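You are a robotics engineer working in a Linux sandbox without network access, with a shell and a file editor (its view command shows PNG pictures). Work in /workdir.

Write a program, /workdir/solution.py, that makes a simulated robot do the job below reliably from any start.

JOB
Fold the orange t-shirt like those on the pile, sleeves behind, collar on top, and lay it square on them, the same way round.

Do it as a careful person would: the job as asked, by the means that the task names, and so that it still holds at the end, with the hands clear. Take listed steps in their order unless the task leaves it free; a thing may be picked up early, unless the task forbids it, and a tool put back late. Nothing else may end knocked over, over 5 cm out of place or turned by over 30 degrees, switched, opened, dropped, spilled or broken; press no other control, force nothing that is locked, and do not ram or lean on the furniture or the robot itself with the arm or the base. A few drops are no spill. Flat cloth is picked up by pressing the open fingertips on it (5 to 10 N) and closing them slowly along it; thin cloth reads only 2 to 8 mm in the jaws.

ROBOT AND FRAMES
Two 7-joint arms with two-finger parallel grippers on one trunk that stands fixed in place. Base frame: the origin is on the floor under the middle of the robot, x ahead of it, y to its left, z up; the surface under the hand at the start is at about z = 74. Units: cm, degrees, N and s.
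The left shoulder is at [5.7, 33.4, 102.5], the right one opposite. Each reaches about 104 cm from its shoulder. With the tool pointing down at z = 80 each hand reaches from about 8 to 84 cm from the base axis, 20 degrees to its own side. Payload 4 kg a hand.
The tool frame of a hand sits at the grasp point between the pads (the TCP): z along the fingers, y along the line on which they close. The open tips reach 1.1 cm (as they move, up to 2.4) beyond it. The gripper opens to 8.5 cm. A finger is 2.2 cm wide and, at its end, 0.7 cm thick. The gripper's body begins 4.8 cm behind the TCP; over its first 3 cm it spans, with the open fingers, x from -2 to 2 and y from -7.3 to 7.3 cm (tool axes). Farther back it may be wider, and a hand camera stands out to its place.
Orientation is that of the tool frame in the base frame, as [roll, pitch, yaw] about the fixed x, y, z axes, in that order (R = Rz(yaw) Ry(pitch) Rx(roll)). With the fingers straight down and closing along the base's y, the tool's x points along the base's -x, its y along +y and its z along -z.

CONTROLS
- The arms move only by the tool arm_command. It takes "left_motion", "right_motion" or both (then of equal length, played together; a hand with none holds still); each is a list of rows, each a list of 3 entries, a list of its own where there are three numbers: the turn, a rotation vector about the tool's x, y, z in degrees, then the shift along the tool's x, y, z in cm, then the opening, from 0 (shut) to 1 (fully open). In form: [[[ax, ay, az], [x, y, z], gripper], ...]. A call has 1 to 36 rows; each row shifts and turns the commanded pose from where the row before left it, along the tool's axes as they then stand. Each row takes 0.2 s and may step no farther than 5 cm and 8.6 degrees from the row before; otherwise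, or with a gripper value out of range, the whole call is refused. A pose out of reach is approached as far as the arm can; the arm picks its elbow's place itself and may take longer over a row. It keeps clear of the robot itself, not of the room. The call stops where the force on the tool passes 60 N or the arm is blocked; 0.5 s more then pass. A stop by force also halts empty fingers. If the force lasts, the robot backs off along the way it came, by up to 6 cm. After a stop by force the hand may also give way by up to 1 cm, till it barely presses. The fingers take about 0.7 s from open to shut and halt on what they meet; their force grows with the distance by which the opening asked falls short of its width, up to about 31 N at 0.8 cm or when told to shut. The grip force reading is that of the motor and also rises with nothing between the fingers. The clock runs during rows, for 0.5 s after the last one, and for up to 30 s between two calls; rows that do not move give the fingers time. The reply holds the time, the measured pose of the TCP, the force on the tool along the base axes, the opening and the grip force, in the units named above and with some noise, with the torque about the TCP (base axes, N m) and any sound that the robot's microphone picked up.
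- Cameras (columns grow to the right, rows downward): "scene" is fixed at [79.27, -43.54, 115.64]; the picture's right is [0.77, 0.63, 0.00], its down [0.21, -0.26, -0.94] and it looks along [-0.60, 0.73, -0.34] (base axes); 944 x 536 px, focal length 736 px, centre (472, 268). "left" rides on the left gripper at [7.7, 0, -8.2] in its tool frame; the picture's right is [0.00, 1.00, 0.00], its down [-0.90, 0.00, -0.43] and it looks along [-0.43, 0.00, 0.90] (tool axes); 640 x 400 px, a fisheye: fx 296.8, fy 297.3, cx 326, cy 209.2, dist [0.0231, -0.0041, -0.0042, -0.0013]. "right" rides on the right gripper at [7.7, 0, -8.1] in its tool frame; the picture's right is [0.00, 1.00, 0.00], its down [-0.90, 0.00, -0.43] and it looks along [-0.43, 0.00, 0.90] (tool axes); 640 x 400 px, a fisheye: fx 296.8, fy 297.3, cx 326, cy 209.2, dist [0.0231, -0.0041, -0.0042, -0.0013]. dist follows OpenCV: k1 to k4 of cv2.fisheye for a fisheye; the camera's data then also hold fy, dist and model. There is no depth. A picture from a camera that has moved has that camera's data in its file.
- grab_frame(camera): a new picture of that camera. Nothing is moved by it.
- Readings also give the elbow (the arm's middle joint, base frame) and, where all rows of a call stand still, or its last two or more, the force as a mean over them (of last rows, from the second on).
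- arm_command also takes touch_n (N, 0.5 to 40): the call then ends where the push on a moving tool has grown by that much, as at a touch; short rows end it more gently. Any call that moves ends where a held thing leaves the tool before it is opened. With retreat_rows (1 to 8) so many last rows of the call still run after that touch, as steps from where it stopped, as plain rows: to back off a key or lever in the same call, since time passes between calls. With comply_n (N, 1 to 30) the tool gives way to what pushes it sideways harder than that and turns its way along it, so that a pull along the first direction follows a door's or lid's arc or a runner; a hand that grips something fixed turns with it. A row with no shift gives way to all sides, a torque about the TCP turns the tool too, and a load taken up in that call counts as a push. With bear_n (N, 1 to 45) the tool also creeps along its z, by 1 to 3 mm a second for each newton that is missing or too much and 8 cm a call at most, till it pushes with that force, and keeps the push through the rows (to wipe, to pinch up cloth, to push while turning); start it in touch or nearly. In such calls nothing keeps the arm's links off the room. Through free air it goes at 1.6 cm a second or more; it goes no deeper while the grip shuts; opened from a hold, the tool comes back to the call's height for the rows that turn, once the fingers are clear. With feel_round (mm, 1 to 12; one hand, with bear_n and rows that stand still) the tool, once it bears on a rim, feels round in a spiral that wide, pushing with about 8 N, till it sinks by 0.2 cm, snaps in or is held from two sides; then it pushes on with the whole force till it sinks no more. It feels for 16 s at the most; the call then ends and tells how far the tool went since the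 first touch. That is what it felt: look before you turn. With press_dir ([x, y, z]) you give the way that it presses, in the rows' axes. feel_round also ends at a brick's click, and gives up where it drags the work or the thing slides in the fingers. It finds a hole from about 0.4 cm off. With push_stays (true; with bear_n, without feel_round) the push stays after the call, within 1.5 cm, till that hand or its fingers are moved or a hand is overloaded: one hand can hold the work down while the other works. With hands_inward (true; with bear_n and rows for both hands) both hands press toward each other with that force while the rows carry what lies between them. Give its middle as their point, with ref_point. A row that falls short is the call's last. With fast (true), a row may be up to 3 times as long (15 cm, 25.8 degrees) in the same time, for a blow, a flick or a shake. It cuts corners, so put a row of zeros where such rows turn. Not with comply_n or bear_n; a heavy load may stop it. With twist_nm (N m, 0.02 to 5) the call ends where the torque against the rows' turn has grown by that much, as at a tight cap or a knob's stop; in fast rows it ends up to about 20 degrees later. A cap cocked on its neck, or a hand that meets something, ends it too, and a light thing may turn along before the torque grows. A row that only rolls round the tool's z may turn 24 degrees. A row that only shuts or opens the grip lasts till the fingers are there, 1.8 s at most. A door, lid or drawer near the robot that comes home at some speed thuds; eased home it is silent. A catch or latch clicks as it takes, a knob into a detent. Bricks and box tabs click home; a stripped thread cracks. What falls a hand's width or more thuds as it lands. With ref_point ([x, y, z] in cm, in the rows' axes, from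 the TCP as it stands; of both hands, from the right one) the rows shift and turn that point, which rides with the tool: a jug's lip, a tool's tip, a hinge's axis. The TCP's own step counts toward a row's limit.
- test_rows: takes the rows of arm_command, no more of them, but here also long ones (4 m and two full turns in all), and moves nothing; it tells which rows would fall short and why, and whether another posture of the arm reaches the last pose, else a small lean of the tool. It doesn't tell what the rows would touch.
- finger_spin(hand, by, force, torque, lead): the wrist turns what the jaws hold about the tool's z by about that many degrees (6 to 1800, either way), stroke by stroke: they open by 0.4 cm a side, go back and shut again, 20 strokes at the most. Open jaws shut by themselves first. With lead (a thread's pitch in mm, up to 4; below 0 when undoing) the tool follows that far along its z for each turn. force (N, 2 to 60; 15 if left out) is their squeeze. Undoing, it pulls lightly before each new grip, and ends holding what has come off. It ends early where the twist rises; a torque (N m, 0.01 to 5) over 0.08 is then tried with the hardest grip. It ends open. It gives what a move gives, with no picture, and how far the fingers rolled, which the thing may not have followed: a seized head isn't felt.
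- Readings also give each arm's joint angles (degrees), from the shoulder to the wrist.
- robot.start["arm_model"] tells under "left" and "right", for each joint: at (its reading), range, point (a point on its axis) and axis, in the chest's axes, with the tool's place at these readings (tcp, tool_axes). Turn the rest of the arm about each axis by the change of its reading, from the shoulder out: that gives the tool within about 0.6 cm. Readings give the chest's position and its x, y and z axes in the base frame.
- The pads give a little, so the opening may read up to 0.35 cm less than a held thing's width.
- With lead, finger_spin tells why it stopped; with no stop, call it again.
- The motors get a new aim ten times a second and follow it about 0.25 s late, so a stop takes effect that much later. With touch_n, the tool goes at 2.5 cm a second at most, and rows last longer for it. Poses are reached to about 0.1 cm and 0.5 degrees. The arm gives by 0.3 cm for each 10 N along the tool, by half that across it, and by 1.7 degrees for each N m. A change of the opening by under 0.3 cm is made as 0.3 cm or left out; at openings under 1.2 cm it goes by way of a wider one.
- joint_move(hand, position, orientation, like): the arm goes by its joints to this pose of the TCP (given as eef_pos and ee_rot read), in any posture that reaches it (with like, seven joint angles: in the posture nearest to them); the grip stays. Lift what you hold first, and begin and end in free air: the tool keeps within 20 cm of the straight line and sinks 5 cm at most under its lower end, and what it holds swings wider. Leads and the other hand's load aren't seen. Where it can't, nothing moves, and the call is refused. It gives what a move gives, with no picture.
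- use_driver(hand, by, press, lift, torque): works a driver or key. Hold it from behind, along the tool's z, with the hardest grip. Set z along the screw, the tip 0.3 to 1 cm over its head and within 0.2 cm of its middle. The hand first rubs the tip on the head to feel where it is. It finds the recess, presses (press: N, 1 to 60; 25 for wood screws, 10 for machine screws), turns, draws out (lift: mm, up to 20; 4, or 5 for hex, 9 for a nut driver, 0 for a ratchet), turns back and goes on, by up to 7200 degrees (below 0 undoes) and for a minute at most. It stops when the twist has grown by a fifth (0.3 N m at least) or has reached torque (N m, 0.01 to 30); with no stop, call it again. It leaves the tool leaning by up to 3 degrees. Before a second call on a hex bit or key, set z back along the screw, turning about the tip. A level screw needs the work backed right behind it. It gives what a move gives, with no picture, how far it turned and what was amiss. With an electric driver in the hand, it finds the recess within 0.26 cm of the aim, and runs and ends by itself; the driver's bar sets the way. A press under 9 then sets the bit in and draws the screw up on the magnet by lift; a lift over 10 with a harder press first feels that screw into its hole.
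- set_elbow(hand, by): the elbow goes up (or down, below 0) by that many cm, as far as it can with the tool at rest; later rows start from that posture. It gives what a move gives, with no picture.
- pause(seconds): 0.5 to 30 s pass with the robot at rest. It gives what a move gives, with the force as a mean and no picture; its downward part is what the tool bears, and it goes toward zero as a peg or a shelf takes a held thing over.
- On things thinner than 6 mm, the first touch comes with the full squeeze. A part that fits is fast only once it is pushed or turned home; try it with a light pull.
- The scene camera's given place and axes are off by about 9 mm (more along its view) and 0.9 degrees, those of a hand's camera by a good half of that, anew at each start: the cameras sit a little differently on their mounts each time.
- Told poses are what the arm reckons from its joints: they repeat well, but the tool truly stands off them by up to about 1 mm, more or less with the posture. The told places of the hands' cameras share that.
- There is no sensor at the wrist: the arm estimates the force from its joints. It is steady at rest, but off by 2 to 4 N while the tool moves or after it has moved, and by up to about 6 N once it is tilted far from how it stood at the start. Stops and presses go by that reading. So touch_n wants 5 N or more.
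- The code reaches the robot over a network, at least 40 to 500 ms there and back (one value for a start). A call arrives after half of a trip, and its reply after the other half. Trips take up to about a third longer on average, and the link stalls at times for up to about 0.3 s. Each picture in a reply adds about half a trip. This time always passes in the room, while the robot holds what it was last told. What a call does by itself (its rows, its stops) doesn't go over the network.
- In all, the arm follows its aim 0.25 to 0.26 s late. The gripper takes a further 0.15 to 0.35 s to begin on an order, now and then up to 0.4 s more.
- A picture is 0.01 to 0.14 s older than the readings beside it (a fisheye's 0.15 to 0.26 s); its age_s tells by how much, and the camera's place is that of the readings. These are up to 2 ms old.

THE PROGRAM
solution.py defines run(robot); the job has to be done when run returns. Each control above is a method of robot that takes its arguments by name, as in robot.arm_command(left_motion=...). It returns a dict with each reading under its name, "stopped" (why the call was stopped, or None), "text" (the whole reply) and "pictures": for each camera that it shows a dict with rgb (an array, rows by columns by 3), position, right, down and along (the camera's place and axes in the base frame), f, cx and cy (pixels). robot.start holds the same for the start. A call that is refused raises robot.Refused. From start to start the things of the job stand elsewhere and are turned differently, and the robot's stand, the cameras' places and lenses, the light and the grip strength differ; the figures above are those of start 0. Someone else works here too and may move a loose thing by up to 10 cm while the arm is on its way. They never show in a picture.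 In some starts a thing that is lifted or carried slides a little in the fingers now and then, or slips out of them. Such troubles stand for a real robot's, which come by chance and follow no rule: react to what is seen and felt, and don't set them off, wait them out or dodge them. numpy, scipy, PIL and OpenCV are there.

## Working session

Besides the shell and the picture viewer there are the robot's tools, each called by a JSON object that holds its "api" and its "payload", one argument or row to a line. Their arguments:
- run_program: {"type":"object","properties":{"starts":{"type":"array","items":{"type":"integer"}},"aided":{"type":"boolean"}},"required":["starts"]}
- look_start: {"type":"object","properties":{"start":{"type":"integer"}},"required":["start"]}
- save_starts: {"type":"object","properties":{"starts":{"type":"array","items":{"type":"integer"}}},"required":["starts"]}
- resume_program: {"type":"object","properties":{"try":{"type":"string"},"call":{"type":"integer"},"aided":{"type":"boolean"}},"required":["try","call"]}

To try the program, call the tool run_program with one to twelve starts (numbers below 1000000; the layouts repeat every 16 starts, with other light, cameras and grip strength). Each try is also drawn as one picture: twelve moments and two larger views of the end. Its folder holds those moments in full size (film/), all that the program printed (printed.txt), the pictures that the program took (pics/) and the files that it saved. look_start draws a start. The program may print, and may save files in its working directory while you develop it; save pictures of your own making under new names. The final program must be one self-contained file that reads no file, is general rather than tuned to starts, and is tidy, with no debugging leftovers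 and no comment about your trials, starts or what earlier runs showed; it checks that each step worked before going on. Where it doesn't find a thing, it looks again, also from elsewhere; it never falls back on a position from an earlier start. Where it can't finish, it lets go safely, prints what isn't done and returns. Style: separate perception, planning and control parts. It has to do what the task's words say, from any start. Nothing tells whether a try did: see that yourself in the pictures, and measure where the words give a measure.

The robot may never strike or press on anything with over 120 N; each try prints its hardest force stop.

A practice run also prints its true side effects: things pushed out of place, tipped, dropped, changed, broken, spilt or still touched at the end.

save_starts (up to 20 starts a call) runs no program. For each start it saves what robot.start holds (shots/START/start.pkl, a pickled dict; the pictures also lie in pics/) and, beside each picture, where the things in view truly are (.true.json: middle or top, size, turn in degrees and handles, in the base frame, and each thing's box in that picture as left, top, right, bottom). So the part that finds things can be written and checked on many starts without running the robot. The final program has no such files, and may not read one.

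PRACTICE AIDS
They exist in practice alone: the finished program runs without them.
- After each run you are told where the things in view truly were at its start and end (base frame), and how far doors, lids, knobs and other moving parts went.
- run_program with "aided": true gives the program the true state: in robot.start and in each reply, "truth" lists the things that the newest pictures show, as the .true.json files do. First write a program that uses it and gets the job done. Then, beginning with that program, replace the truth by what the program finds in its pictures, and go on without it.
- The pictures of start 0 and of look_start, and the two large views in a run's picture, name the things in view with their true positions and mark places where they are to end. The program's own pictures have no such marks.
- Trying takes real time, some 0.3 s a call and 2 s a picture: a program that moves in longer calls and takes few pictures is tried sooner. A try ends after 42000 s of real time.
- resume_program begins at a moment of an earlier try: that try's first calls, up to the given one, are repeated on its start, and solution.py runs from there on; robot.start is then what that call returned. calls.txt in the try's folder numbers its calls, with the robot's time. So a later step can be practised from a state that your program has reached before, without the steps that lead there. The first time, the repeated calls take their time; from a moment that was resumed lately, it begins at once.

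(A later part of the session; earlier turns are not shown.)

View /tmp/m2.png

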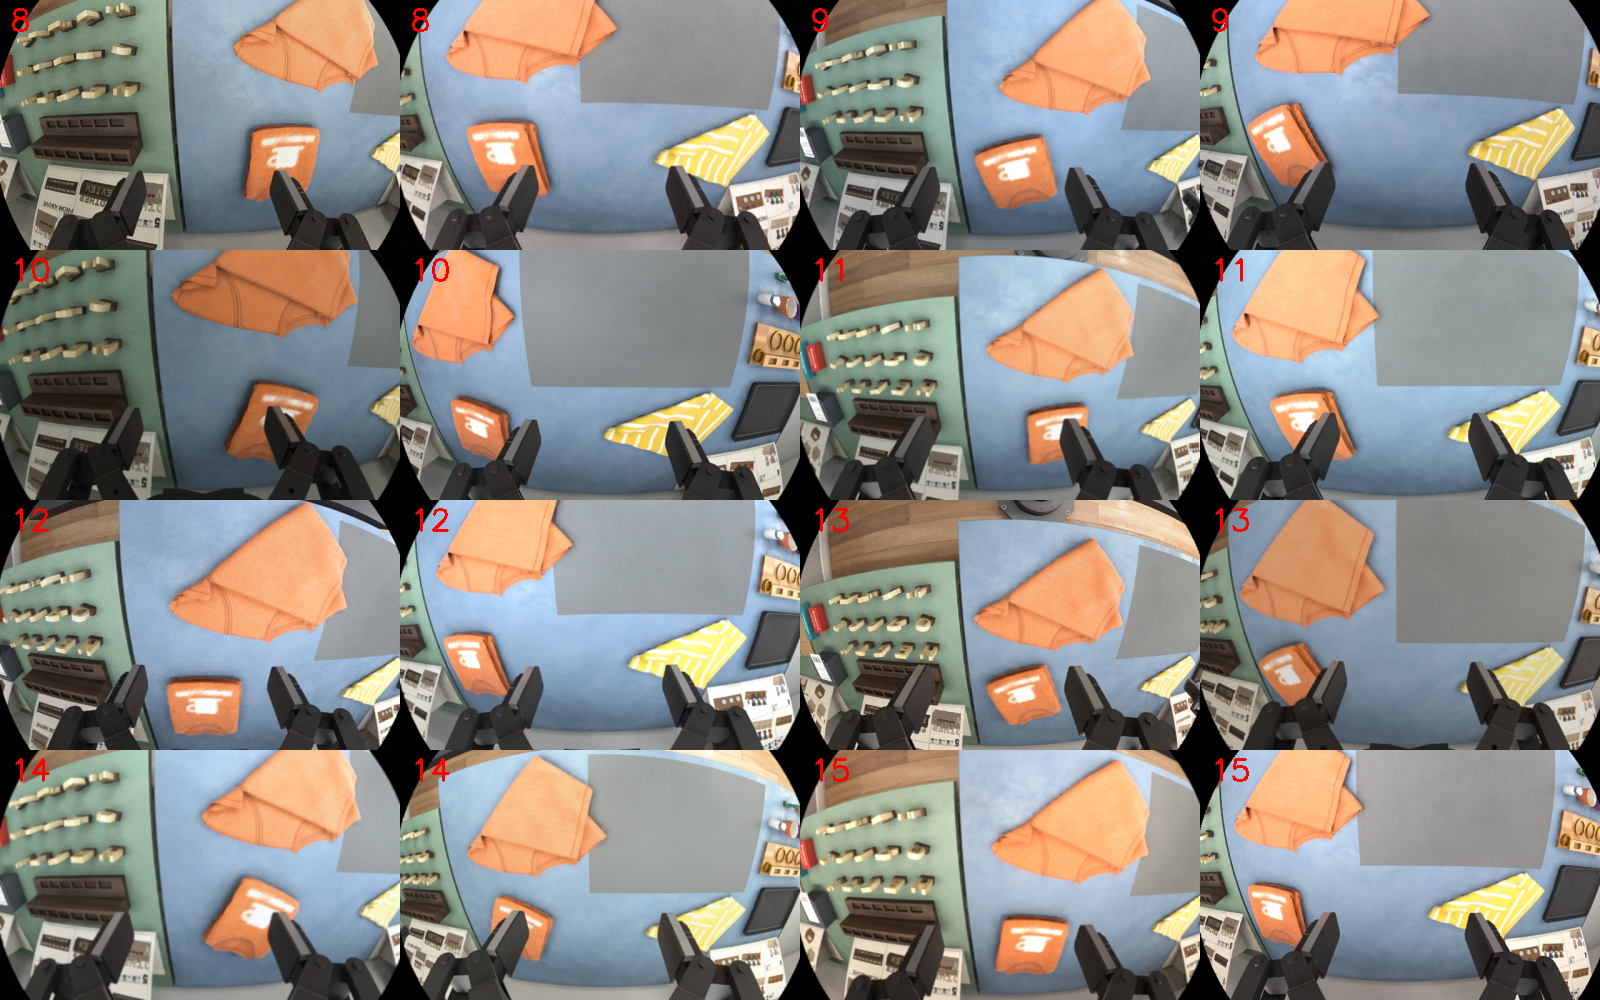

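```bash
mkdir -p /workdir/dev && cd /workdir && cat > dev/lib.py <<'E'
import numpy as np, cv2, time
from scipy.spatial.transform import Rotation as Rot, Slerp
HANDS=("left","right")
DOWN=np.diag([-1.,1.,-1.])
def Rz(a): return Rot.from_euler('z',a,degrees=True).as_matrix()
def Rax(ax,a):
    ax=np.array(ax,float); return Rot.from_rotvec(ax/np.linalg.norm(ax)*np.radians(a)).as_matrix()
def down(yaw=0.,pitch=0.):
    """pitch>0: fingers lean so that they point back toward the camera side"""
    return Rz(yaw)@Rax([0,1,0],pitch)@DOWN
def project(pic,P):
    d=np.asarray(P,float)-np.asarray(pic['position'])
    x=d@np.asarray(pic['right']); y=d@np.asarray(pic['down']); z=d@np.asarray(pic['along'])
    if pic.get('model')=='fisheye':
        r=np.hypot(x,y)+1e-9; th=np.arctan2(r,z); k=pic['dist']; t2=th*th
        td=th*(1+t2*(k[0]+t2*(k[1]+t2*(k[2]+t2*k[3]))))
        return np.stack([pic['cx']+pic['f']*td*x/r,pic['cy']+pic['fy']*td*y/r],-1)
    z=np.where(z>1e-3,z,1e-3)
    return np.stack([pic['cx']+pic['f']*x/z,pic['cy']+pic['f']*y/z],-1)
def ortho(pic,z=74.3,x=(10,95),y=(-40,70),res=8):
    X=x[1]-(np.arange(int((x[1]-x[0])*res))+.5)/res; Y=y[1]-(np.arange(int((y[1]-y[0])*res))+.5)/res
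    XX,YY=np.meshgrid(X,Y,indexing='ij')
    uv=project(pic,np.stack([XX,YY,np.full_like(XX,z)],-1)).astype(np.float32)
    return cv2.remap(pic['rgb'],uv[...,0],uv[...,1],cv2.INTER_CUBIC)
class Bot:
    def __init__(s,robot):
        s.r=robot; s.last=robot.start; s.P={}; s.R={}; s.g={}
        s.sync()
        for h in HANDS: s.g[h]=1.0 if s.last[h+'_width']>8 else (0. if s.last[h+'_width']<1.0 else s.last[h+'_width']/8.5)
    def sync(s,hands=HANDS):
        for h in hands:
            s.P[h]=np.array(s.last[h+'_eef_pos'],float); s.R[h]=Rot.from_euler('xyz',s.last[h+'_ee_rot'],degrees=True).as_matrix()
    def log(s,tag=''):
        l=s.last
        print(f"{tag} t={l['t']}",*[f"{h[0]}:{l[h+'_eef_pos']} F{l[h+'_force']} w{l[h+'_width']} g{l[h+'_gripper_force']}" for h in HANDS], l['stopped'] or '',flush=True)
    def play(s,paths,**kw):
        """paths: hand -> list of (P,R,g), one a row"""
        n=max(len(p) for p in paths.values())
        for i0 in range(0,n,36):
            m={}
            for h,p in paths.items():
                P,R=s.P[h],s.R[h]; rows=[]
                for i in range(i0,min(n,i0+36)):
                    P2,R2,g=p[min(i,len(p)-1)]
                    rows.append([list(map(float,Rot.from_matrix(R.T@R2).as_rotvec(degrees=True))),list(map(float,R.T@(np.array(P2)-P))),float(g)])
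                    P,R=np.array(P2,float),R2
                m[h+'_motion']=rows; s.P[h],s.R[h],s.g[h]=P,R,g
            s.last=s.r.arm_command(**m,**kw)
            if s.last['stopped']:
                s.sync(paths.keys()); break
        return s.last
    def go(s,step=4.5,turn=8.,n=None,kw={},**t):
        """t: hand=(P,R,g), None keeps"""
        T={}
        for h,(P,R,g) in t.items():
            T[h]=(s.P[h] if P is None else np.array(P,float),s.R[h] if R is None else R,s.g[h] if g is None else g)
        if n is None:
            n=1
            for h,(P,R,g) in T.items():
                n=max(n,int(np.ceil(np.linalg.norm(P-s.P[h])/step)),int(np.ceil(np.degrees(Rot.from_matrix(s.R[h].T@R).magnitude())/turn)))
        paths={}
        for h,(P,R,g) in T.items():
            rv=Rot.from_matrix(s.R[h].T@R).as_rotvec()
            paths[h]=[(s.P[h]+(P-s.P[h])*k/n,s.R[h]@Rot.from_rotvec(rv*k/n).as_matrix(),g) for k in range(1,n+1)]
        return s.play(paths,**kw)
    def shot(s,c):
        return s.r.grab_frame(camera=c)['pictures'][c]
E
cat > dev/e1.py <<'E'
def run(robot):
    b=Bot(robot)
    t0=time.time()
    b.go(right=([45,-3,112],down(0,20),1),left=([45,45,112],down(0,20),1)); b.log('a'); print(b.last['text'], list(b.last.get('pictures',{}).keys()))
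    b.shot('right'); b.shot('left'); print(time.time()-t0)
    for p in ([42,-10,88],[45,10,88],[33,0,88],[70,-4,95]):
        b.go(right=(p,down(0,20),1)); b.log('b'); b.shot('right')
    b.go(right=([70,5,90],down(0,50),1)); b.log('c'); b.shot('right')
    b.go(right=([45,20,90],down(90,50),1)); b.log('c'); b.shot('right')
    print(time.time()-t0)
E
cat dev/lib.py dev/e1.py > solution.py
```

```text
(no output)
```

{"api": "run_program", "payload": {
  "starts": [0]
}}

```text
start 0: the program ran to its end; ended at 19 s after 15 calls; force stops 0; side effects: none; picture: runs/003_start0/film.png
truly, at the start (base frame, cm): orange t-shirt middle [39.6, 1.7, 74.9], its own corners (two of the hem, then the upper outer ends) [[42.4, 3.5, 74.8], [49.3, 11.9, 75.5], [49.6, -20.0, 74.1], [49.1, 9.2, 74.8]], the middle of its top edge [51.7, 5.7, 74.2], 46% lying open; o letter block middle [45.8, -33.0, 77.1], turned -109.0 degrees; w letter block middle [38.0, -33.0, 77.1], turned -88.0 degrees; h letter block middle [53.6, -33.0, 77.1], turned -99.0 degrees; r letter block middle [45.8, -40.5, 77.1], turned 83.0 degrees; p letter block middle [38.0, -40.5, 77.1], turned -75.0 degrees; e letter block middle [53.6, -40.5, 77.1], turned -95.0 degrees; folded orange t-shirt middle [70.8, -4.6, 77.1], turned -79.0 degrees; folded orange t-shirt middle [71.8, -3.4, 75.0], turned -81.0 degrees
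truly, at the end (base frame, cm): orange t-shirt middle [39.6, 1.7, 74.9], its own corners (two of the hem, then the upper outer ends) [[42.4, 3.5, 74.8], [49.3, 11.9, 75.5], [49.6, -20.0, 74.1], [49.1, 9.2, 74.8]], the middle of its top edge [51.7, 5.7, 74.2], 46% lying open; folded orange t-shirt middle [70.8, -4.6, 77.1], turned -79.0 degrees; folded orange t-shirt middle [71.8, -3.4, 75.0], turned -81.0 degrees; o letter block middle [45.8, -33.0, 77.1], turned -109.0 degrees; w letter block middle [38.0, -33.0, 77.1], turned -88.0 degrees; h letter block middle [53.6, -33.0, 77.1], turned -99.0 degrees
a t=2.5 l:[44.98, 45.01, 112.0] F[-1.5, -1.1, -0.9] w8.53 g0.1 r:[44.97, -2.97, 111.98] F[0.7, -1.1, -0.5] w8.53 g0.0 
t: 2.5
left_eef_pos: [44.98, 45.01, 112.0]
left_ee_rot: [-179.7, -19.9, -180.0]
left_force: [-1.5, -1.1, -0.9]
left_wrist_torque: [0.22, -0.29, 0.01]
left_width: 8.53
left_gripper_force: 0.1
left_joint angles: [-38.9, 36.6, -55.5, 58.4, 27.0, 117.5, 173.0]
left_elbow: [24.71, 49.1, 136.6]
right_eef_pos: [44.97, -2.97, 111.98]
right_ee_rot: [180.0, -19.7, 179.9]
right_force: [0.7, -1.1, -0.5]
right_wrist_torque: [0.07, 0.07, -0.08]
right_width: 8.53
right_gripper_force: 0.0
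right_joint angles: [24.8, 41.2, -19.5, 37.9, -0.2, 117.6, 138.4]
right_elbow: [31.3, -22.0, 134.3]
left joints allow a turn about the tool's z of: [0.0, -360.0]
right joints allow a turn about the tool's z of: [310.0, -40.0]
chest position: [-0.0, -0.01, 102.48]
chest axes: [[1.0, 0.0, 0.0], [0.0, 1.0, 0.0], [0.0, 0.0, 1.0]] []
2.9698469638824463
b t=5.1 l:[44.98, 45.0, 111.99] F[-1.6, -1.2, -0.7] w8.53 g0.1 r:[41.97, -10.07, 87.91] F[0.5, -1.4, 0.8] w8.53 g0.0 
b t=8.0 l:[44.98, 44.99, 112.0] F[-2.1, -0.9, -1.0] w8.53 g0.0 r:[45.04, 9.89, 88.01] F[0.4, -0.3, 0.3] w8.53 g0.1 
b t=10.6 l:[44.98, 45.0, 112.0] F[-2.7, -0.7, -0.5] w8.53 g0.0 r:[32.96, -0.04, 88.0] F[0.8, -0.6, 0.1] w8.53 g0.0 
b t=13.7 l:[44.98, 44.99, 112.01] F[-2.4, -0.6, -0.4] w8.53 g0.0 r:[59.39, -2.9, 92.91] F[-0.7, -0.9, 0.4] w8.53 g0.1 
c t=15.0 l:[44.98, 45.0, 112.0] F[-2.4, -0.6, -0.5] w8.53 g0.1 r:[59.34, -2.84, 92.88] F[-1.1, -0.8, 0.7] w8.53 g0.0 
c t=18.2 l:[44.97, 45.0, 112.0] F[-1.7, -1.0, -0.6] w8.53 g0.2 r:[42.1, 8.92, 82.92] F[-0.4, -3.0, -2.2] w8.53 g0.0 
14.854034185409546
```

```bash
cd /workdir; ls runs/003_start0 runs/003_start0/*/; cat runs/003_start0/calls.txt | cut -c1-200; cat > dev/view.py <<'E'
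import sys,json,cv2,numpy as np,glob
sys.path.insert(0,'/workdir/dev')
from lib import *
def load(f):
    p=json.load(open(f[:-4]+'.json')); p['rgb']=cv2.imread(f)[...,::-1].copy(); return p
def grid(im,x,y,res,st=10):
    im=im.copy()
    for X in range(int(np.ceil(x[0]/st))*st,int(x[1])+1,st):
        r=int((x[1]-X)*res); cv2.putText(im,str(X),(2,r-2),0,.45,(0,0,0),1)
        for Y in range(int(np.ceil(y[0]/st))*st,int(y[1])+1,st):
            c=int((y[1]-Y)*res); cv2.drawMarker(im,(c,r),(0,0,0),0,6)
    for Y in range(int(np.ceil(y[0]/st))*st,int(y[1])+1,st):
        c=int((y[1]-Y)*res); cv2.putText(im,str(Y),(c+2,12),0,.45,(0,0,0),1)
    return im
def save(f,rgb): cv2.imwrite(f,np.ascontiguousarray(rgb[...,::-1]))
def tile(ims,n):
    h=max(i.shape[0] for i in ims); w=max(i.shape[1] for i in ims)
    ims=[np.pad(i,((0,h-i.shape[0]),(0,w-i.shape[1]),(0,0))) for i in ims]
    while len(ims)%n: ims.append(np.zeros_like(ims[0]))
    return np.vstack([np.hstack(ims[i:i+n]) for i in range(0,len(ims),n)])
E
python3 - <<'E'
import sys; sys.path.insert(0,'dev')
from view import *
fs=sorted(glob.glob('runs/003_start0/pics/*.png')); print(fs)
fs=[f for f in fs if '000_' not in f]
save('/tmp/a.png',tile([load(f)['rgb'] for f in fs if 'right' in f][1:],3))
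p=load(fs[0]); x=(15,90);y=(-30,35)
save('/tmp/b.png',grid(ortho(p,74.8,x,y,13),x,y,13))
E
```

```text
runs/003_start0:
calls.txt
film
film.png
pics
printed.txt
solution.py

runs/003_start0/film/:
00_0s.png
01_0s.png
02_5s.png
03_5s.png
04_5s.png
05_11s.png
06_11s.png
07_18s.png
08_18s.png
09_18s.png
10_19s.png
11_19s.png

runs/003_start0/pics/:
000_left.json
000_left.png
000_right.json
000_right.png
000_scene.json
000_scene.png
002_right.json
002_right.png
003_left.json
003_left.png
006_right.json
006_right.png
008_right.json
008_right.png
011_right.json
011_right.png
013_right.json
013_right.png
015_right.json
015_right.png
018_right.json
018_right.png
1 2.5 s arm_command
2 2.7 s grab_frame
3 3.1 s grab_frame
4 5.1 s arm_command
5 5.3 s grab_frame
6 8.0 s arm_command
7 8.2 s grab_frame
8 10.6 s arm_command
9 10.9 s grab_frame
10 13.7 s arm_command
11 13.9 s grab_frame
12 15.0 s arm_command
13 15.3 s grab_frame
14 18.2 s arm_command
15 18.5 s grab_frame
['runs/003_start0/pics/000_left.png', 'runs/003_start0/pics/000_right.png', 'runs/003_start0/pics/000_scene.png', 'runs/003_start0/pics/002_right.png', 'runs/003_start0/pics/003_left.png', 'runs/003_start0/pics/006_right.png', 'runs/003_start0/pics/008_right.png', 'runs/003_start0/pics/011_right.png', 'runs/003_start0/pics/013_right.png', 'runs/003_start0/pics/015_right.png', 'runs/003_start0/pics/018_right.png']
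```

View /tmp/a.png

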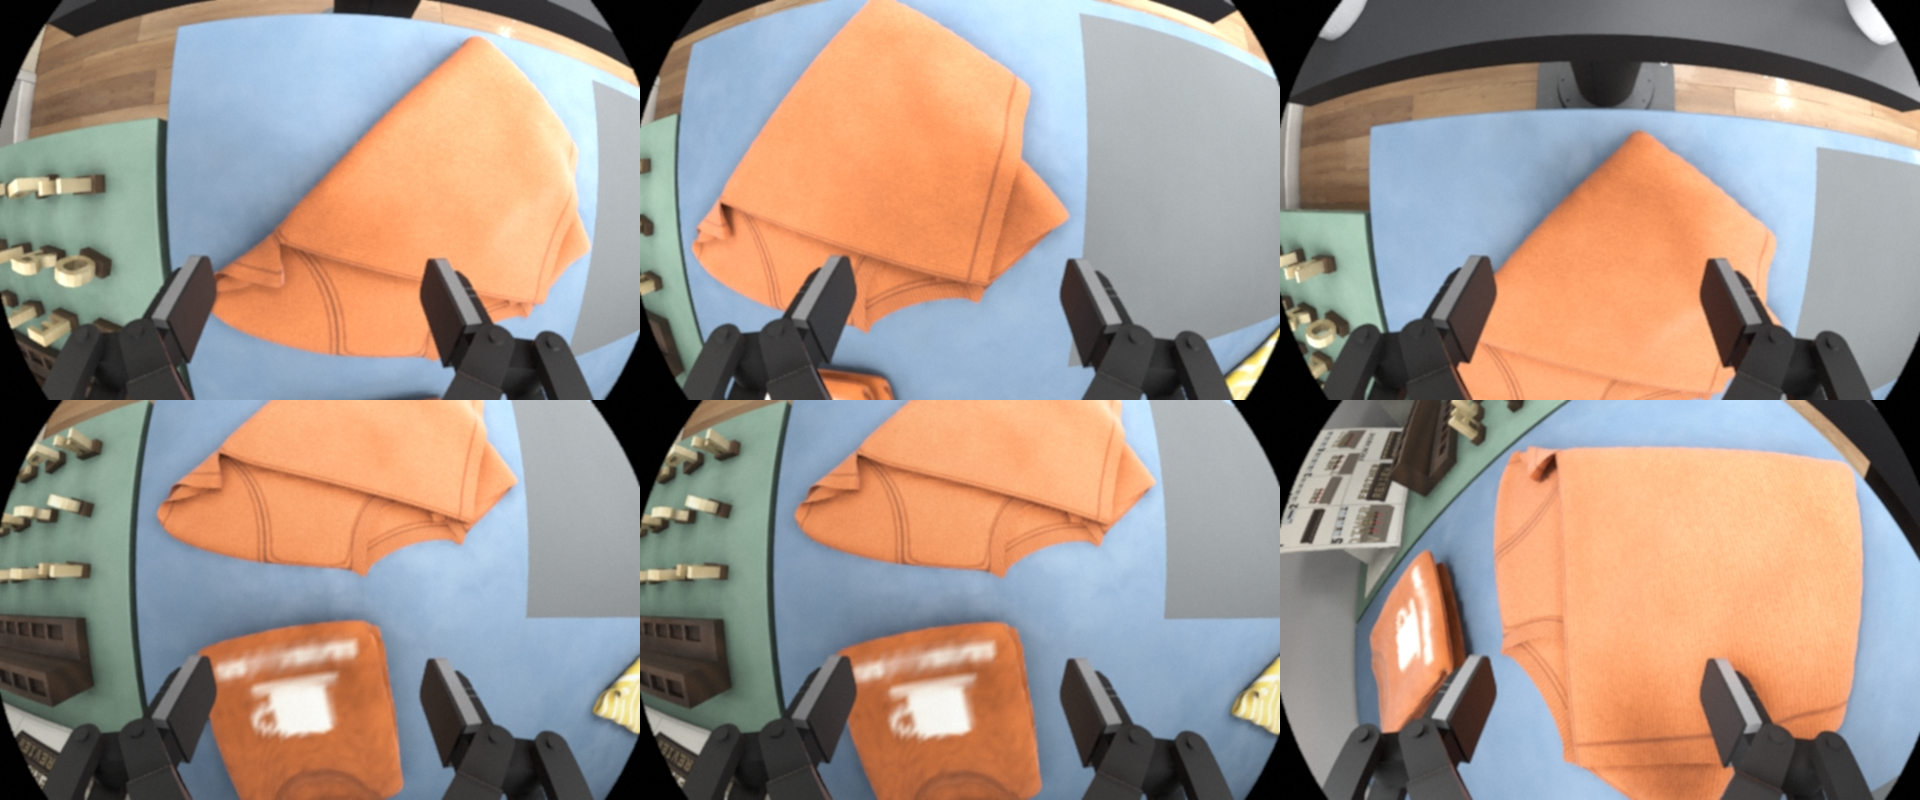

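View /tmp/b.png

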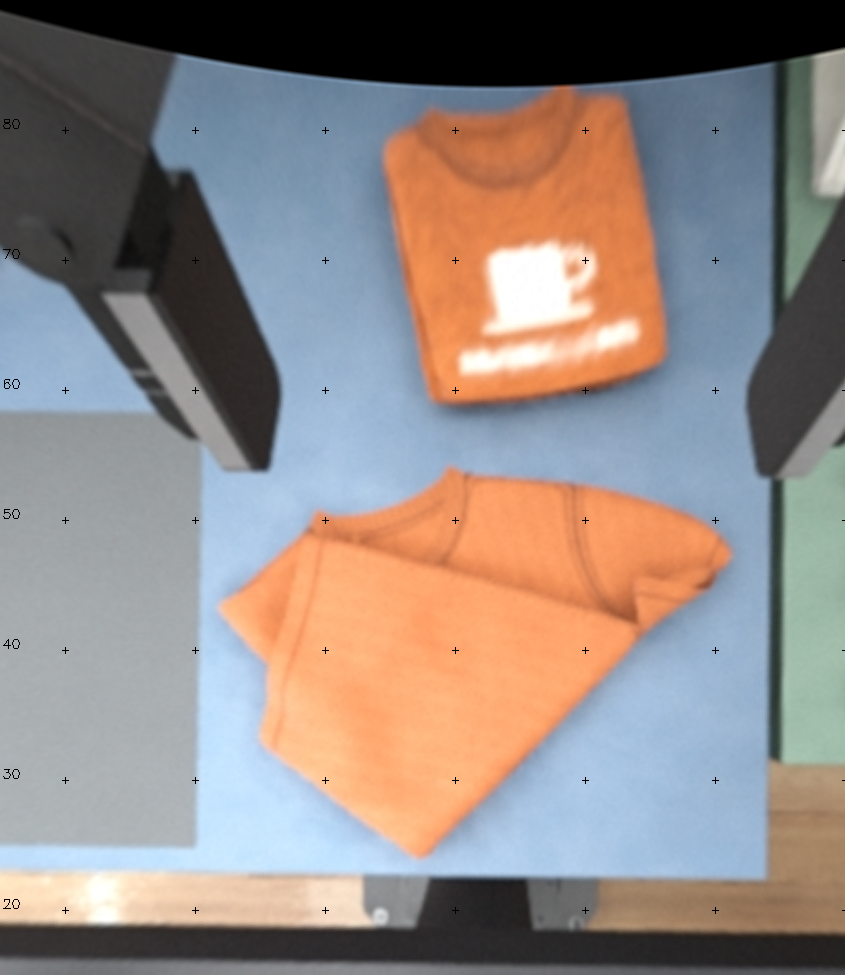

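View /workdir/runs/003_start0/film.png

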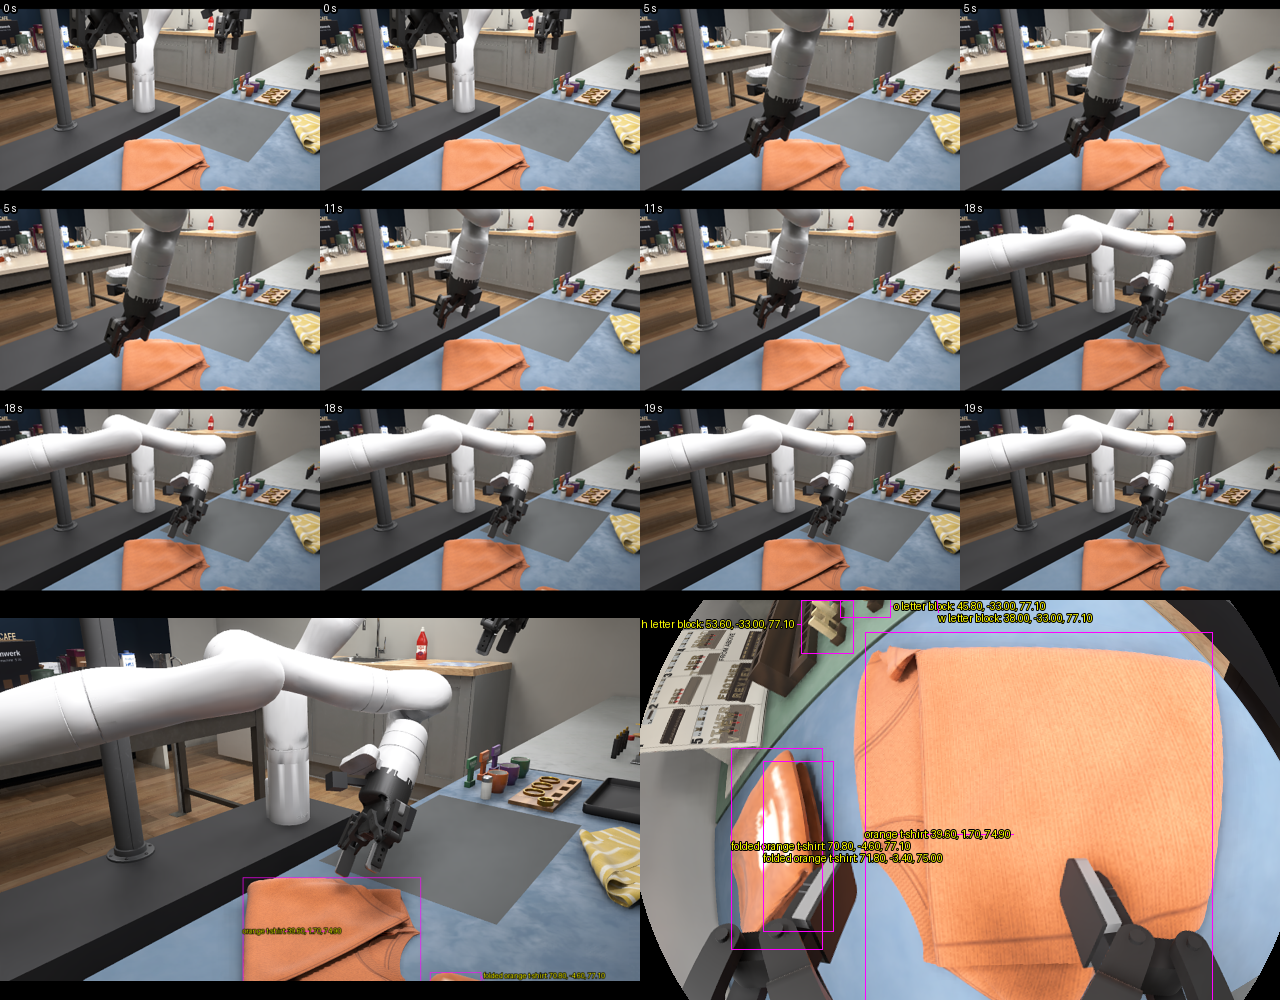

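```bash
cd /workdir; cat >> dev/lib.py <<'E'
def shirt_truth(reply):
    for t in reply.get('truth',[]):
        if t['name']=='orange t-shirt': return t
def heap_tf(t):
    N0,S0=np.array([51.7,5.7]),np.array([49.6,-20.]); N,S=np.array(t['neck'][:2]),np.array(t['own_corners'][2][:2])
    a=np.degrees(np.arctan2(*(S-N)[::-1])-np.arctan2(*(S0-N0)[::-1])); R=Rz(a)[:2,:2]
    return (lambda p:N+R@(np.array(p,float)-N0)),a
def xyz(p,z): return np.array([p[0],p[1],z],float)
E
cat > dev/e2.py <<'E'
def run(robot):
    b=Bot(robot); t0=time.time()
    print(type(robot.start['truth']), shirt_truth(robot.start))
    f,a=heap_tf(shirt_truth(robot.start))
    pr=f([50.5,-9]); pl=f([43.3,15.5])
    b.go(right=(xyz(pr,80),down(a+18-90),.45),left=(xyz(pl,80),down(a+18+90),.45)); b.log('above')
    b.shot('right'); b.shot('left')
    for h,p in (('right',pr),('left',pl)):
        b.go(**{h:(xyz(p,77.5),None,None)}); b.log('near')
        b.go(**{h:(xyz(p,75),None,None)},step=.5,kw=dict(touch_n=6)); b.log('touch'); b.sync([h])
        b.shot(h)
        b.play({h:[(b.P[h],b.R[h],g) for g in [.45]*3+list(np.linspace(.45,0,10))+[0]*3]},bear_n=7); b.log('shut'); print(b.last['text']); b.sync([h])
        b.shot(h); print(time.time()-t0)
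    b.go(right=(xyz(pr,82),None,None),left=(xyz(pl,82),None,None),step=2); b.log('lift')
    b.shot('right'); b.shot('left'); b.shot('scene'); print(shirt_truth(b.last),time.time()-t0)
    b.go(right=([50,-9,100],None,None),left=([50,19,100],None,None),step=3); b.log('lift')
    b.shot('scene'); print(shirt_truth(b.last),time.time()-t0)
    b.go(right=([45,-9,125],None,None),left=([45,19,125],None,None),step=3); b.log('lift')
    b.shot('right'); b.shot('left'); b.shot('scene'); print(shirt_truth(b.last),time.time()-t0)
E
cat dev/lib.py dev/e2.py > solution.py
```

```text
(no output)
```

{"api": "run_program", "payload": {
  "starts": [3],
  "aided": true
}}

```text
start 3: the program ran to its end; ended at 31 s after 23 calls; force stops 0; side effects: shop tee is still touched; picture: runs/004_start3/film.png
truly, at the start (base frame, cm): orange t-shirt middle [42.1, 5.6, 74.9], its own corners (two of the hem, then the upper outer ends) [[44.9, 7.2, 74.8], [52.7, 14.9, 75.6], [50.1, -16.9, 74.1], [52.2, 12.3, 74.8]], the middle of its top edge [54.5, 8.6, 74.2], 46% lying open; yellow bar towel middle [70.6, 50.0, 74.4], its own corners [[65.9, 68.7, 74.1], [73.0, 55.0, 74.3], [72.6, 41.9, 74.3], [65.7, 62.0, 74.2]], 44% lying open; o letter block middle [45.8, -38.0, 77.1], turned -109.0 degrees; w letter block middle [38.0, -38.0, 77.1], turned -88.0 degrees; h letter block middle [53.6, -38.0, 77.1], turned -99.0 degrees; p letter block middle [38.0, -45.5, 77.1], turned -75.0 degrees; r letter block middle [45.8, -45.5, 77.1], turned 83.0 degrees; e letter block middle [53.6, -45.5, 77.1], turned -95.0 degrees; folded orange t-shirt middle [71.8, -7.1, 77.1], turned -65.0 degrees
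truly, at the end (base frame, cm): orange t-shirt middle [44.1, 3.8, 109.3], its own corners (two of the hem, then the upper outer ends) [[42.6, 5.6, 90.1], [43.1, -8.2, 85.9], [47.6, -16.4, 115.6], [47.7, 11.6, 124.0]], the middle of its top edge [49.0, 5.7, 122.4], 17% lying open
9] F[-0.5, -0.4, 2.8] w0.4 g8.1 stopped in row 4 (left hand): the force on the tool changed by as much as was asked; the commanded pose now lies on the row's line, as far along as the tool got
shut t=24.2 l:[46.96, 19.01, 76.84] F[-1.5, -0.6, 6.5] w0.4 g35.7 r:[51.97, -5.89, 76.69] F[-0.5, -0.3, 2.6] w0.4 g8.6 
t: 24.2
left_eef_pos: [46.96, 19.01, 76.84]
left_ee_rot: [180.0, 0.0, -77.2]
left_force: [-1.5, -0.6, 6.5]
left_mean force: [-0.7, -0.72, 6.98]
left_wrist_torque: [0.01, -0.18, -0.01]
left_width: 0.4
left_gripper_force: 35.7
left_joint angles: [-5.1, 46.6, -36.3, 107.9, 42.2, 39.8, 20.6]
left_elbow: [36.12, 36.31, 131.7]
right_eef_pos: [51.97, -5.89, 76.69]
right_ee_rot: [179.8, 0.2, 103.0]
right_force: [-0.5, -0.3, 2.6]
right_mean force: [-0.44, -0.38, 2.68]
right_wrist_torque: [0.19, 0.02, -0.12]
right_width: 0.4
right_gripper_force: 8.6
right_joint angles: [21.0, 50.1, -16.5, 87.1, 18.1, 45.3, 58.3]
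right_elbow: [36.3, -22.0, 129.58]
left joints allow a turn about the tool's z of: [180.0, -290.0]
chest position: [-0.03, -0.0, 102.47]
chest axes: [[1.0, 0.0, 0.0002], [0.0, 1.0, 0.0001], [-0.0002, -0.0001, 1.0]]
310.5719027519226
lift t=25.6 l:[47.0, 19.12, 81.71] F[-0.2, -1.4, -2.0] w0.4 g36.0 r:[51.96, -5.94, 82.07] F[-0.5, -0.5, -0.3] w0.4 g7.9 
{'name': 'orange t-shirt', 'centre': [44.3, 6.1, 76.4], 'corners': [[30.6, 8.4, 76.3], [52.7, -15.7, 74.5], [54.8, -13.3, 76.3], [47.2, 21.3, 80.3]], 'top_z': 81.2, 'own_corners': [[47.3, 7.7, 76.6], [53.1, 15.4, 79.6], [54.2, -14.7, 74.7], [52.5, 13.4, 79.0]], 'lies_open': 0.37, 'neck': [53.7, 8.2, 77.5]} 337.4199764728546
lift t=27.8 l:[50.0, 18.93, 99.8] F[1.1, -2.8, -1.1] w0.4 g35.2 r:[49.96, -8.9, 100.07] F[0.3, 3.1, -0.1] w0.4 g8.5 
{'name': 'orange t-shirt', 'centre': [47.3, 4.3, 86.8], 'corners': [[32.6, 2.3, 74.4], [51.3, -16.2, 89.9], [55.1, 0.2, 97.8], [50.4, 21.0, 98.4]], 'top_z': 99.6, 'own_corners': [[42.3, 1.6, 74.5], [32.6, 2.3, 74.4], [53.2, -15.6, 91.0], [53.1, 11.8, 99.4]], 'lies_open': 0.3, 'neck': [53.9, 5.8, 97.6]} 366.4141888618469
lift t=30.6 l:[45.03, 18.81, 124.72] F[0.1, -3.1, -0.7] w0.4 g35.4 r:[45.09, -8.91, 124.37] F[-0.3, 4.1, -0.3] w0.4 g7.9 
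{'name': 'orange t-shirt', 'centre': [44.1, 3.9, 109.3], 'corners': [[37.9, 11.7, 89.7], [44.2, -16.0, 114.1], [47.5, -16.4, 115.6], [45.4, 20.9, 123.3]], 'top_z': 124.1, 'own_corners': [[41.5, 5.9, 89.9], [43.0, -8.0, 85.9], [47.5, -16.4, 115.6], [47.7, 11.6, 124.0]], 'lies_open': 0.17, 'neck': [49.0, 5.7, 122.4]} 406.51176476478577
```

```bash
cd /workdir; grep -E "^(above|near|touch|shut|[0-9])" runs/004_start3/printed.txt | cut -c1-200; cat runs/004_start3/calls.txt | tr '\n' ';'; cat > dev/sheet.py <<'E'
import sys; sys.path.insert(0,'/workdir/dev')
from view import *
d=glob.glob(f'/workdir/runs/{sys.argv[1]}*')[0]
pat=sys.argv[2] if len(sys.argv)>2 else ''
n=int(sys.argv[3]) if len(sys.argv)>3 else 3
w=int(sys.argv[4]) if len(sys.argv)>4 else 560
import re,os
fs=[f for f in sorted(glob.glob(d+'/pics/*.png')) if '000_' not in f and re.search(pat,os.path.basename(f))]
ims=[]
for f in fs:
    im=cv2.resize(cv2.imread(f),(w,int(w*.6)),interpolation=cv2.INTER_AREA); cv2.putText(im,os.path.basename(f)[:-4],(5,18),0,.6,(0,0,255),2); ims.append(im)
cv2.imwrite('/tmp/a.png',tile(ims,n)); print(len(fs))
E
python3 dev/sheet.py 004 '' 3 600
```

```text
above t=3.2 l:[47.04, 19.06, 79.99] F[0.0, -0.8, -1.0] w3.88 g0.0 r:[52.01, -5.91, 80.06] F[-0.6, 1.3, 1.2] w3.84 g0.0 
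near t=4.1 l:[46.94, 19.09, 79.98] F[-1.0, -0.4, -1.0] w3.88 g0.1 r:[51.91, -5.86, 77.55] F[0.2, 0.1, 0.1] w3.84 g0.0 
touch t=5.5 l:[46.94, 19.1, 80.0] F[-0.9, -0.8, -0.9] w3.88 g0.0 r:[51.95, -5.9, 76.52] F[-0.5, -0.1, 2.5] w3.84 g0.1 stopped in row 4 (right hand): the force on the tool changed by as much as was ask
shut t=16.0 l:[46.94, 19.1, 80.01] F[-0.9, -0.7, -0.8] w3.88 g0.0 r:[51.99, -5.89, 76.64] F[-0.1, 0.3, 6.3] w0.43 g8.7 
154.6455807685852
near t=16.9 l:[46.86, 19.06, 77.53] F[0.0, 0.5, -0.7] w3.88 g0.1 r:[51.99, -5.88, 76.63] F[-0.3, 0.4, 6.6] w0.43 g8.1 
touch t=18.2 l:[46.87, 19.04, 76.73] F[-0.1, -0.3, 2.0] w3.88 g1.0 r:[51.97, -5.89, 76.69] F[-0.5, -0.4, 2.8] w0.4 g8.1 stopped in row 4 (left hand): the force on the tool changed by as much as was as
shut t=24.2 l:[46.96, 19.01, 76.84] F[-1.5, -0.6, 6.5] w0.4 g35.7 r:[51.97, -5.89, 76.69] F[-0.5, -0.3, 2.6] w0.4 g8.6 
310.5719027519226
1 3.2 s arm_command;2 3.2 s grab_frame;3 3.3 s grab_frame;4 4.1 s arm_command;5 5.5 s arm_command;6 5.6 s grab_frame;7 16.0 s arm_command;8 16.1 s grab_frame;9 16.9 s arm_command;10 18.2 s arm_command;11 18.2 s grab_frame;12 24.2 s arm_command;13 24.3 s grab_frame;14 25.6 s arm_command;15 25.6 s grab_frame;16 25.7 s grab_frame;17 25.8 s grab_frame;18 27.8 s arm_command;19 27.9 s grab_frame;20 30.6 s arm_command;21 30.7 s grab_frame;22 30.8 s grab_frame;23 30.9 s grab_frame;13
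```

View /tmp/a.png

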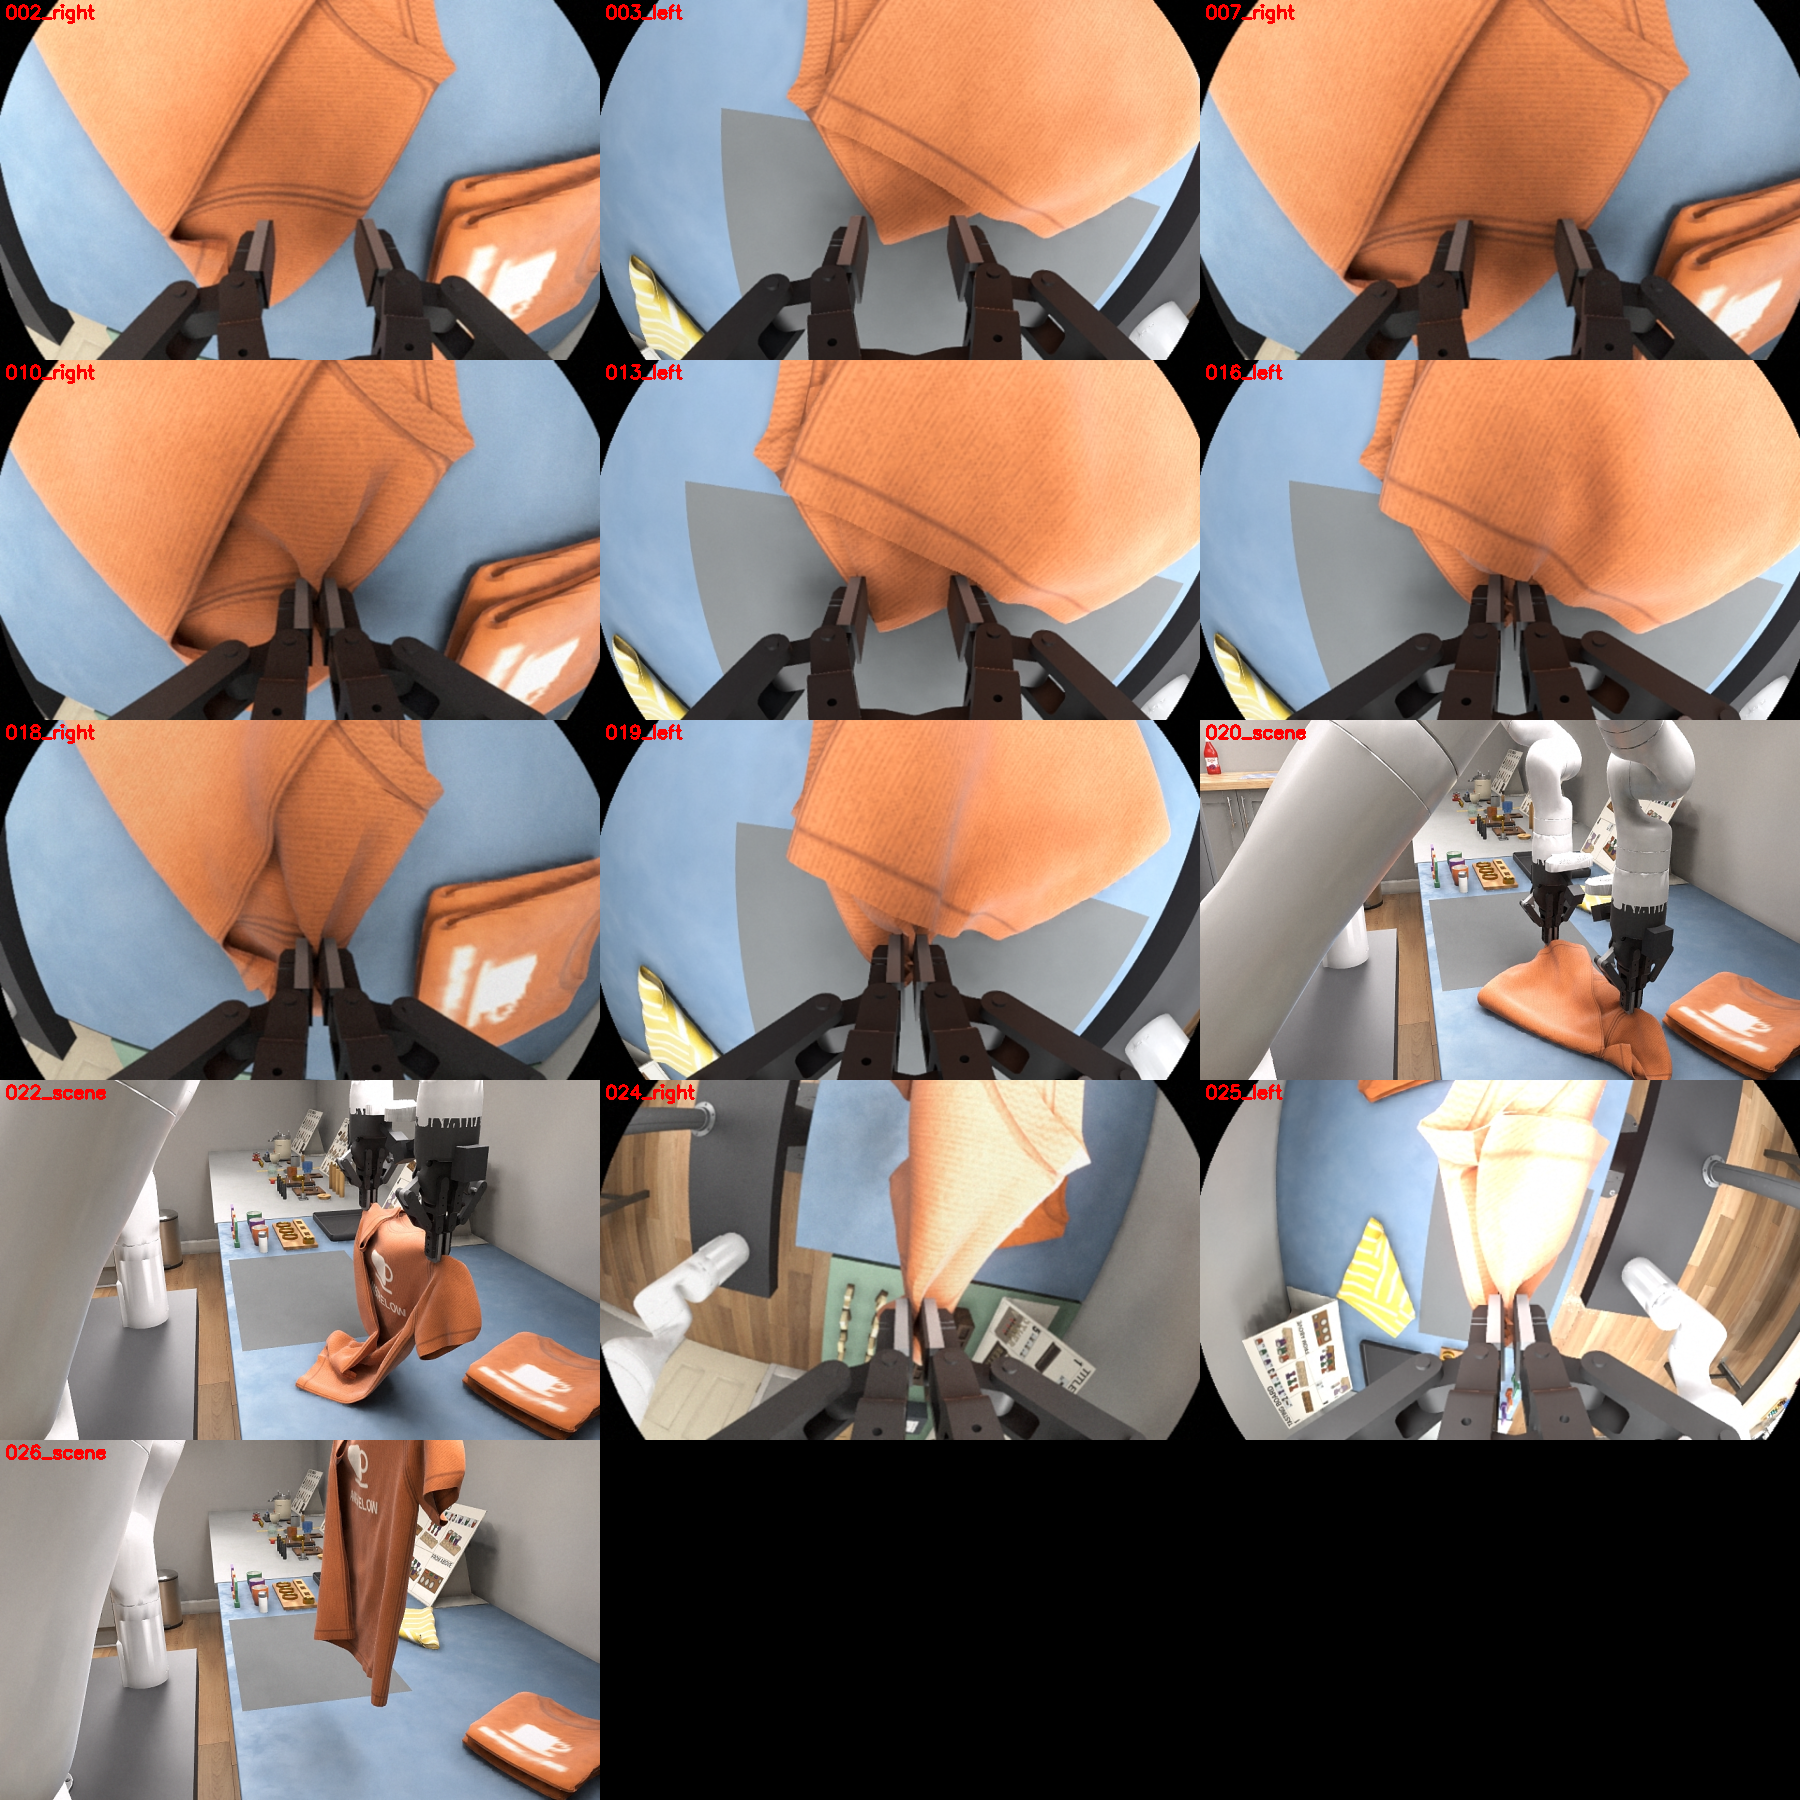

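```bash
cd /workdir; which gcc g++ cc clang; python3 -c "import numba" ; pip list 2>/dev/null | head -40; python3 - <<'E'
import sys; sys.path.insert(0,'dev')
from view import *
import json
x=(10,110);y=(-45,95)
ims=[]
p=load('runs/003_start0/pics/003_left.png'); ims.append(grid(ortho(p,74,x,y,5.5),x,y,5.5))
for s,c in ((0,'left'),(10,'left'),(6,'left')):
    p=load(f'shots/{s}/pics/000_{c}.png'); ims.append(grid(ortho(p,74,x,y,5.5),x,y,5.5))
save('/tmp/a.png',tile(ims,2))
for s in range(16):
    for c in ('scene','right','left'):
        for t in json.load(open(f'shots/{s}/pics/000_{c}.true.json'))['things']:
            if t['name'] in('o letter block',) : o=t['centre']
    print(s,np.round(np.array(o[:2])-[45.8,-33],1),end='; '); o=[0,0]
E
```

```text
0 [0. 0.]; 1 [ 0. -5.]; 2 [ 0. -5.]; 3 [ 0. -5.]; 4 [  0. -15.]; 5 [-5.  5.]; 6 [ -5. -15.]; 7 [ -5. -10.]; 8 [-5. -5.]; 9 [-5. -5.]; 10 [0. 5.]; 11 [  5. -15.]; 12 [-5.  5.]; 13 [ 5. -5.]; 14 [ 0. -5.]; 15 [0. 0.]; which: no gcc in (/usr/local/sbin:/usr/local/bin:/usr/sbin:/usr/bin:/sbin:/bin)
which: no g++ in (/usr/local/sbin:/usr/local/bin:/usr/sbin:/usr/bin:/sbin:/bin)
which: no cc in (/usr/local/sbin:/usr/local/bin:/usr/sbin:/usr/bin:/sbin:/bin)
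which: no clang in (/usr/local/sbin:/usr/local/bin:/usr/sbin:/usr/bin:/sbin:/bin)
Traceback (most recent call last):
  File "<string>", line 1, in <module>
    import numba
ModuleNotFoundError: No module named 'numba'
```

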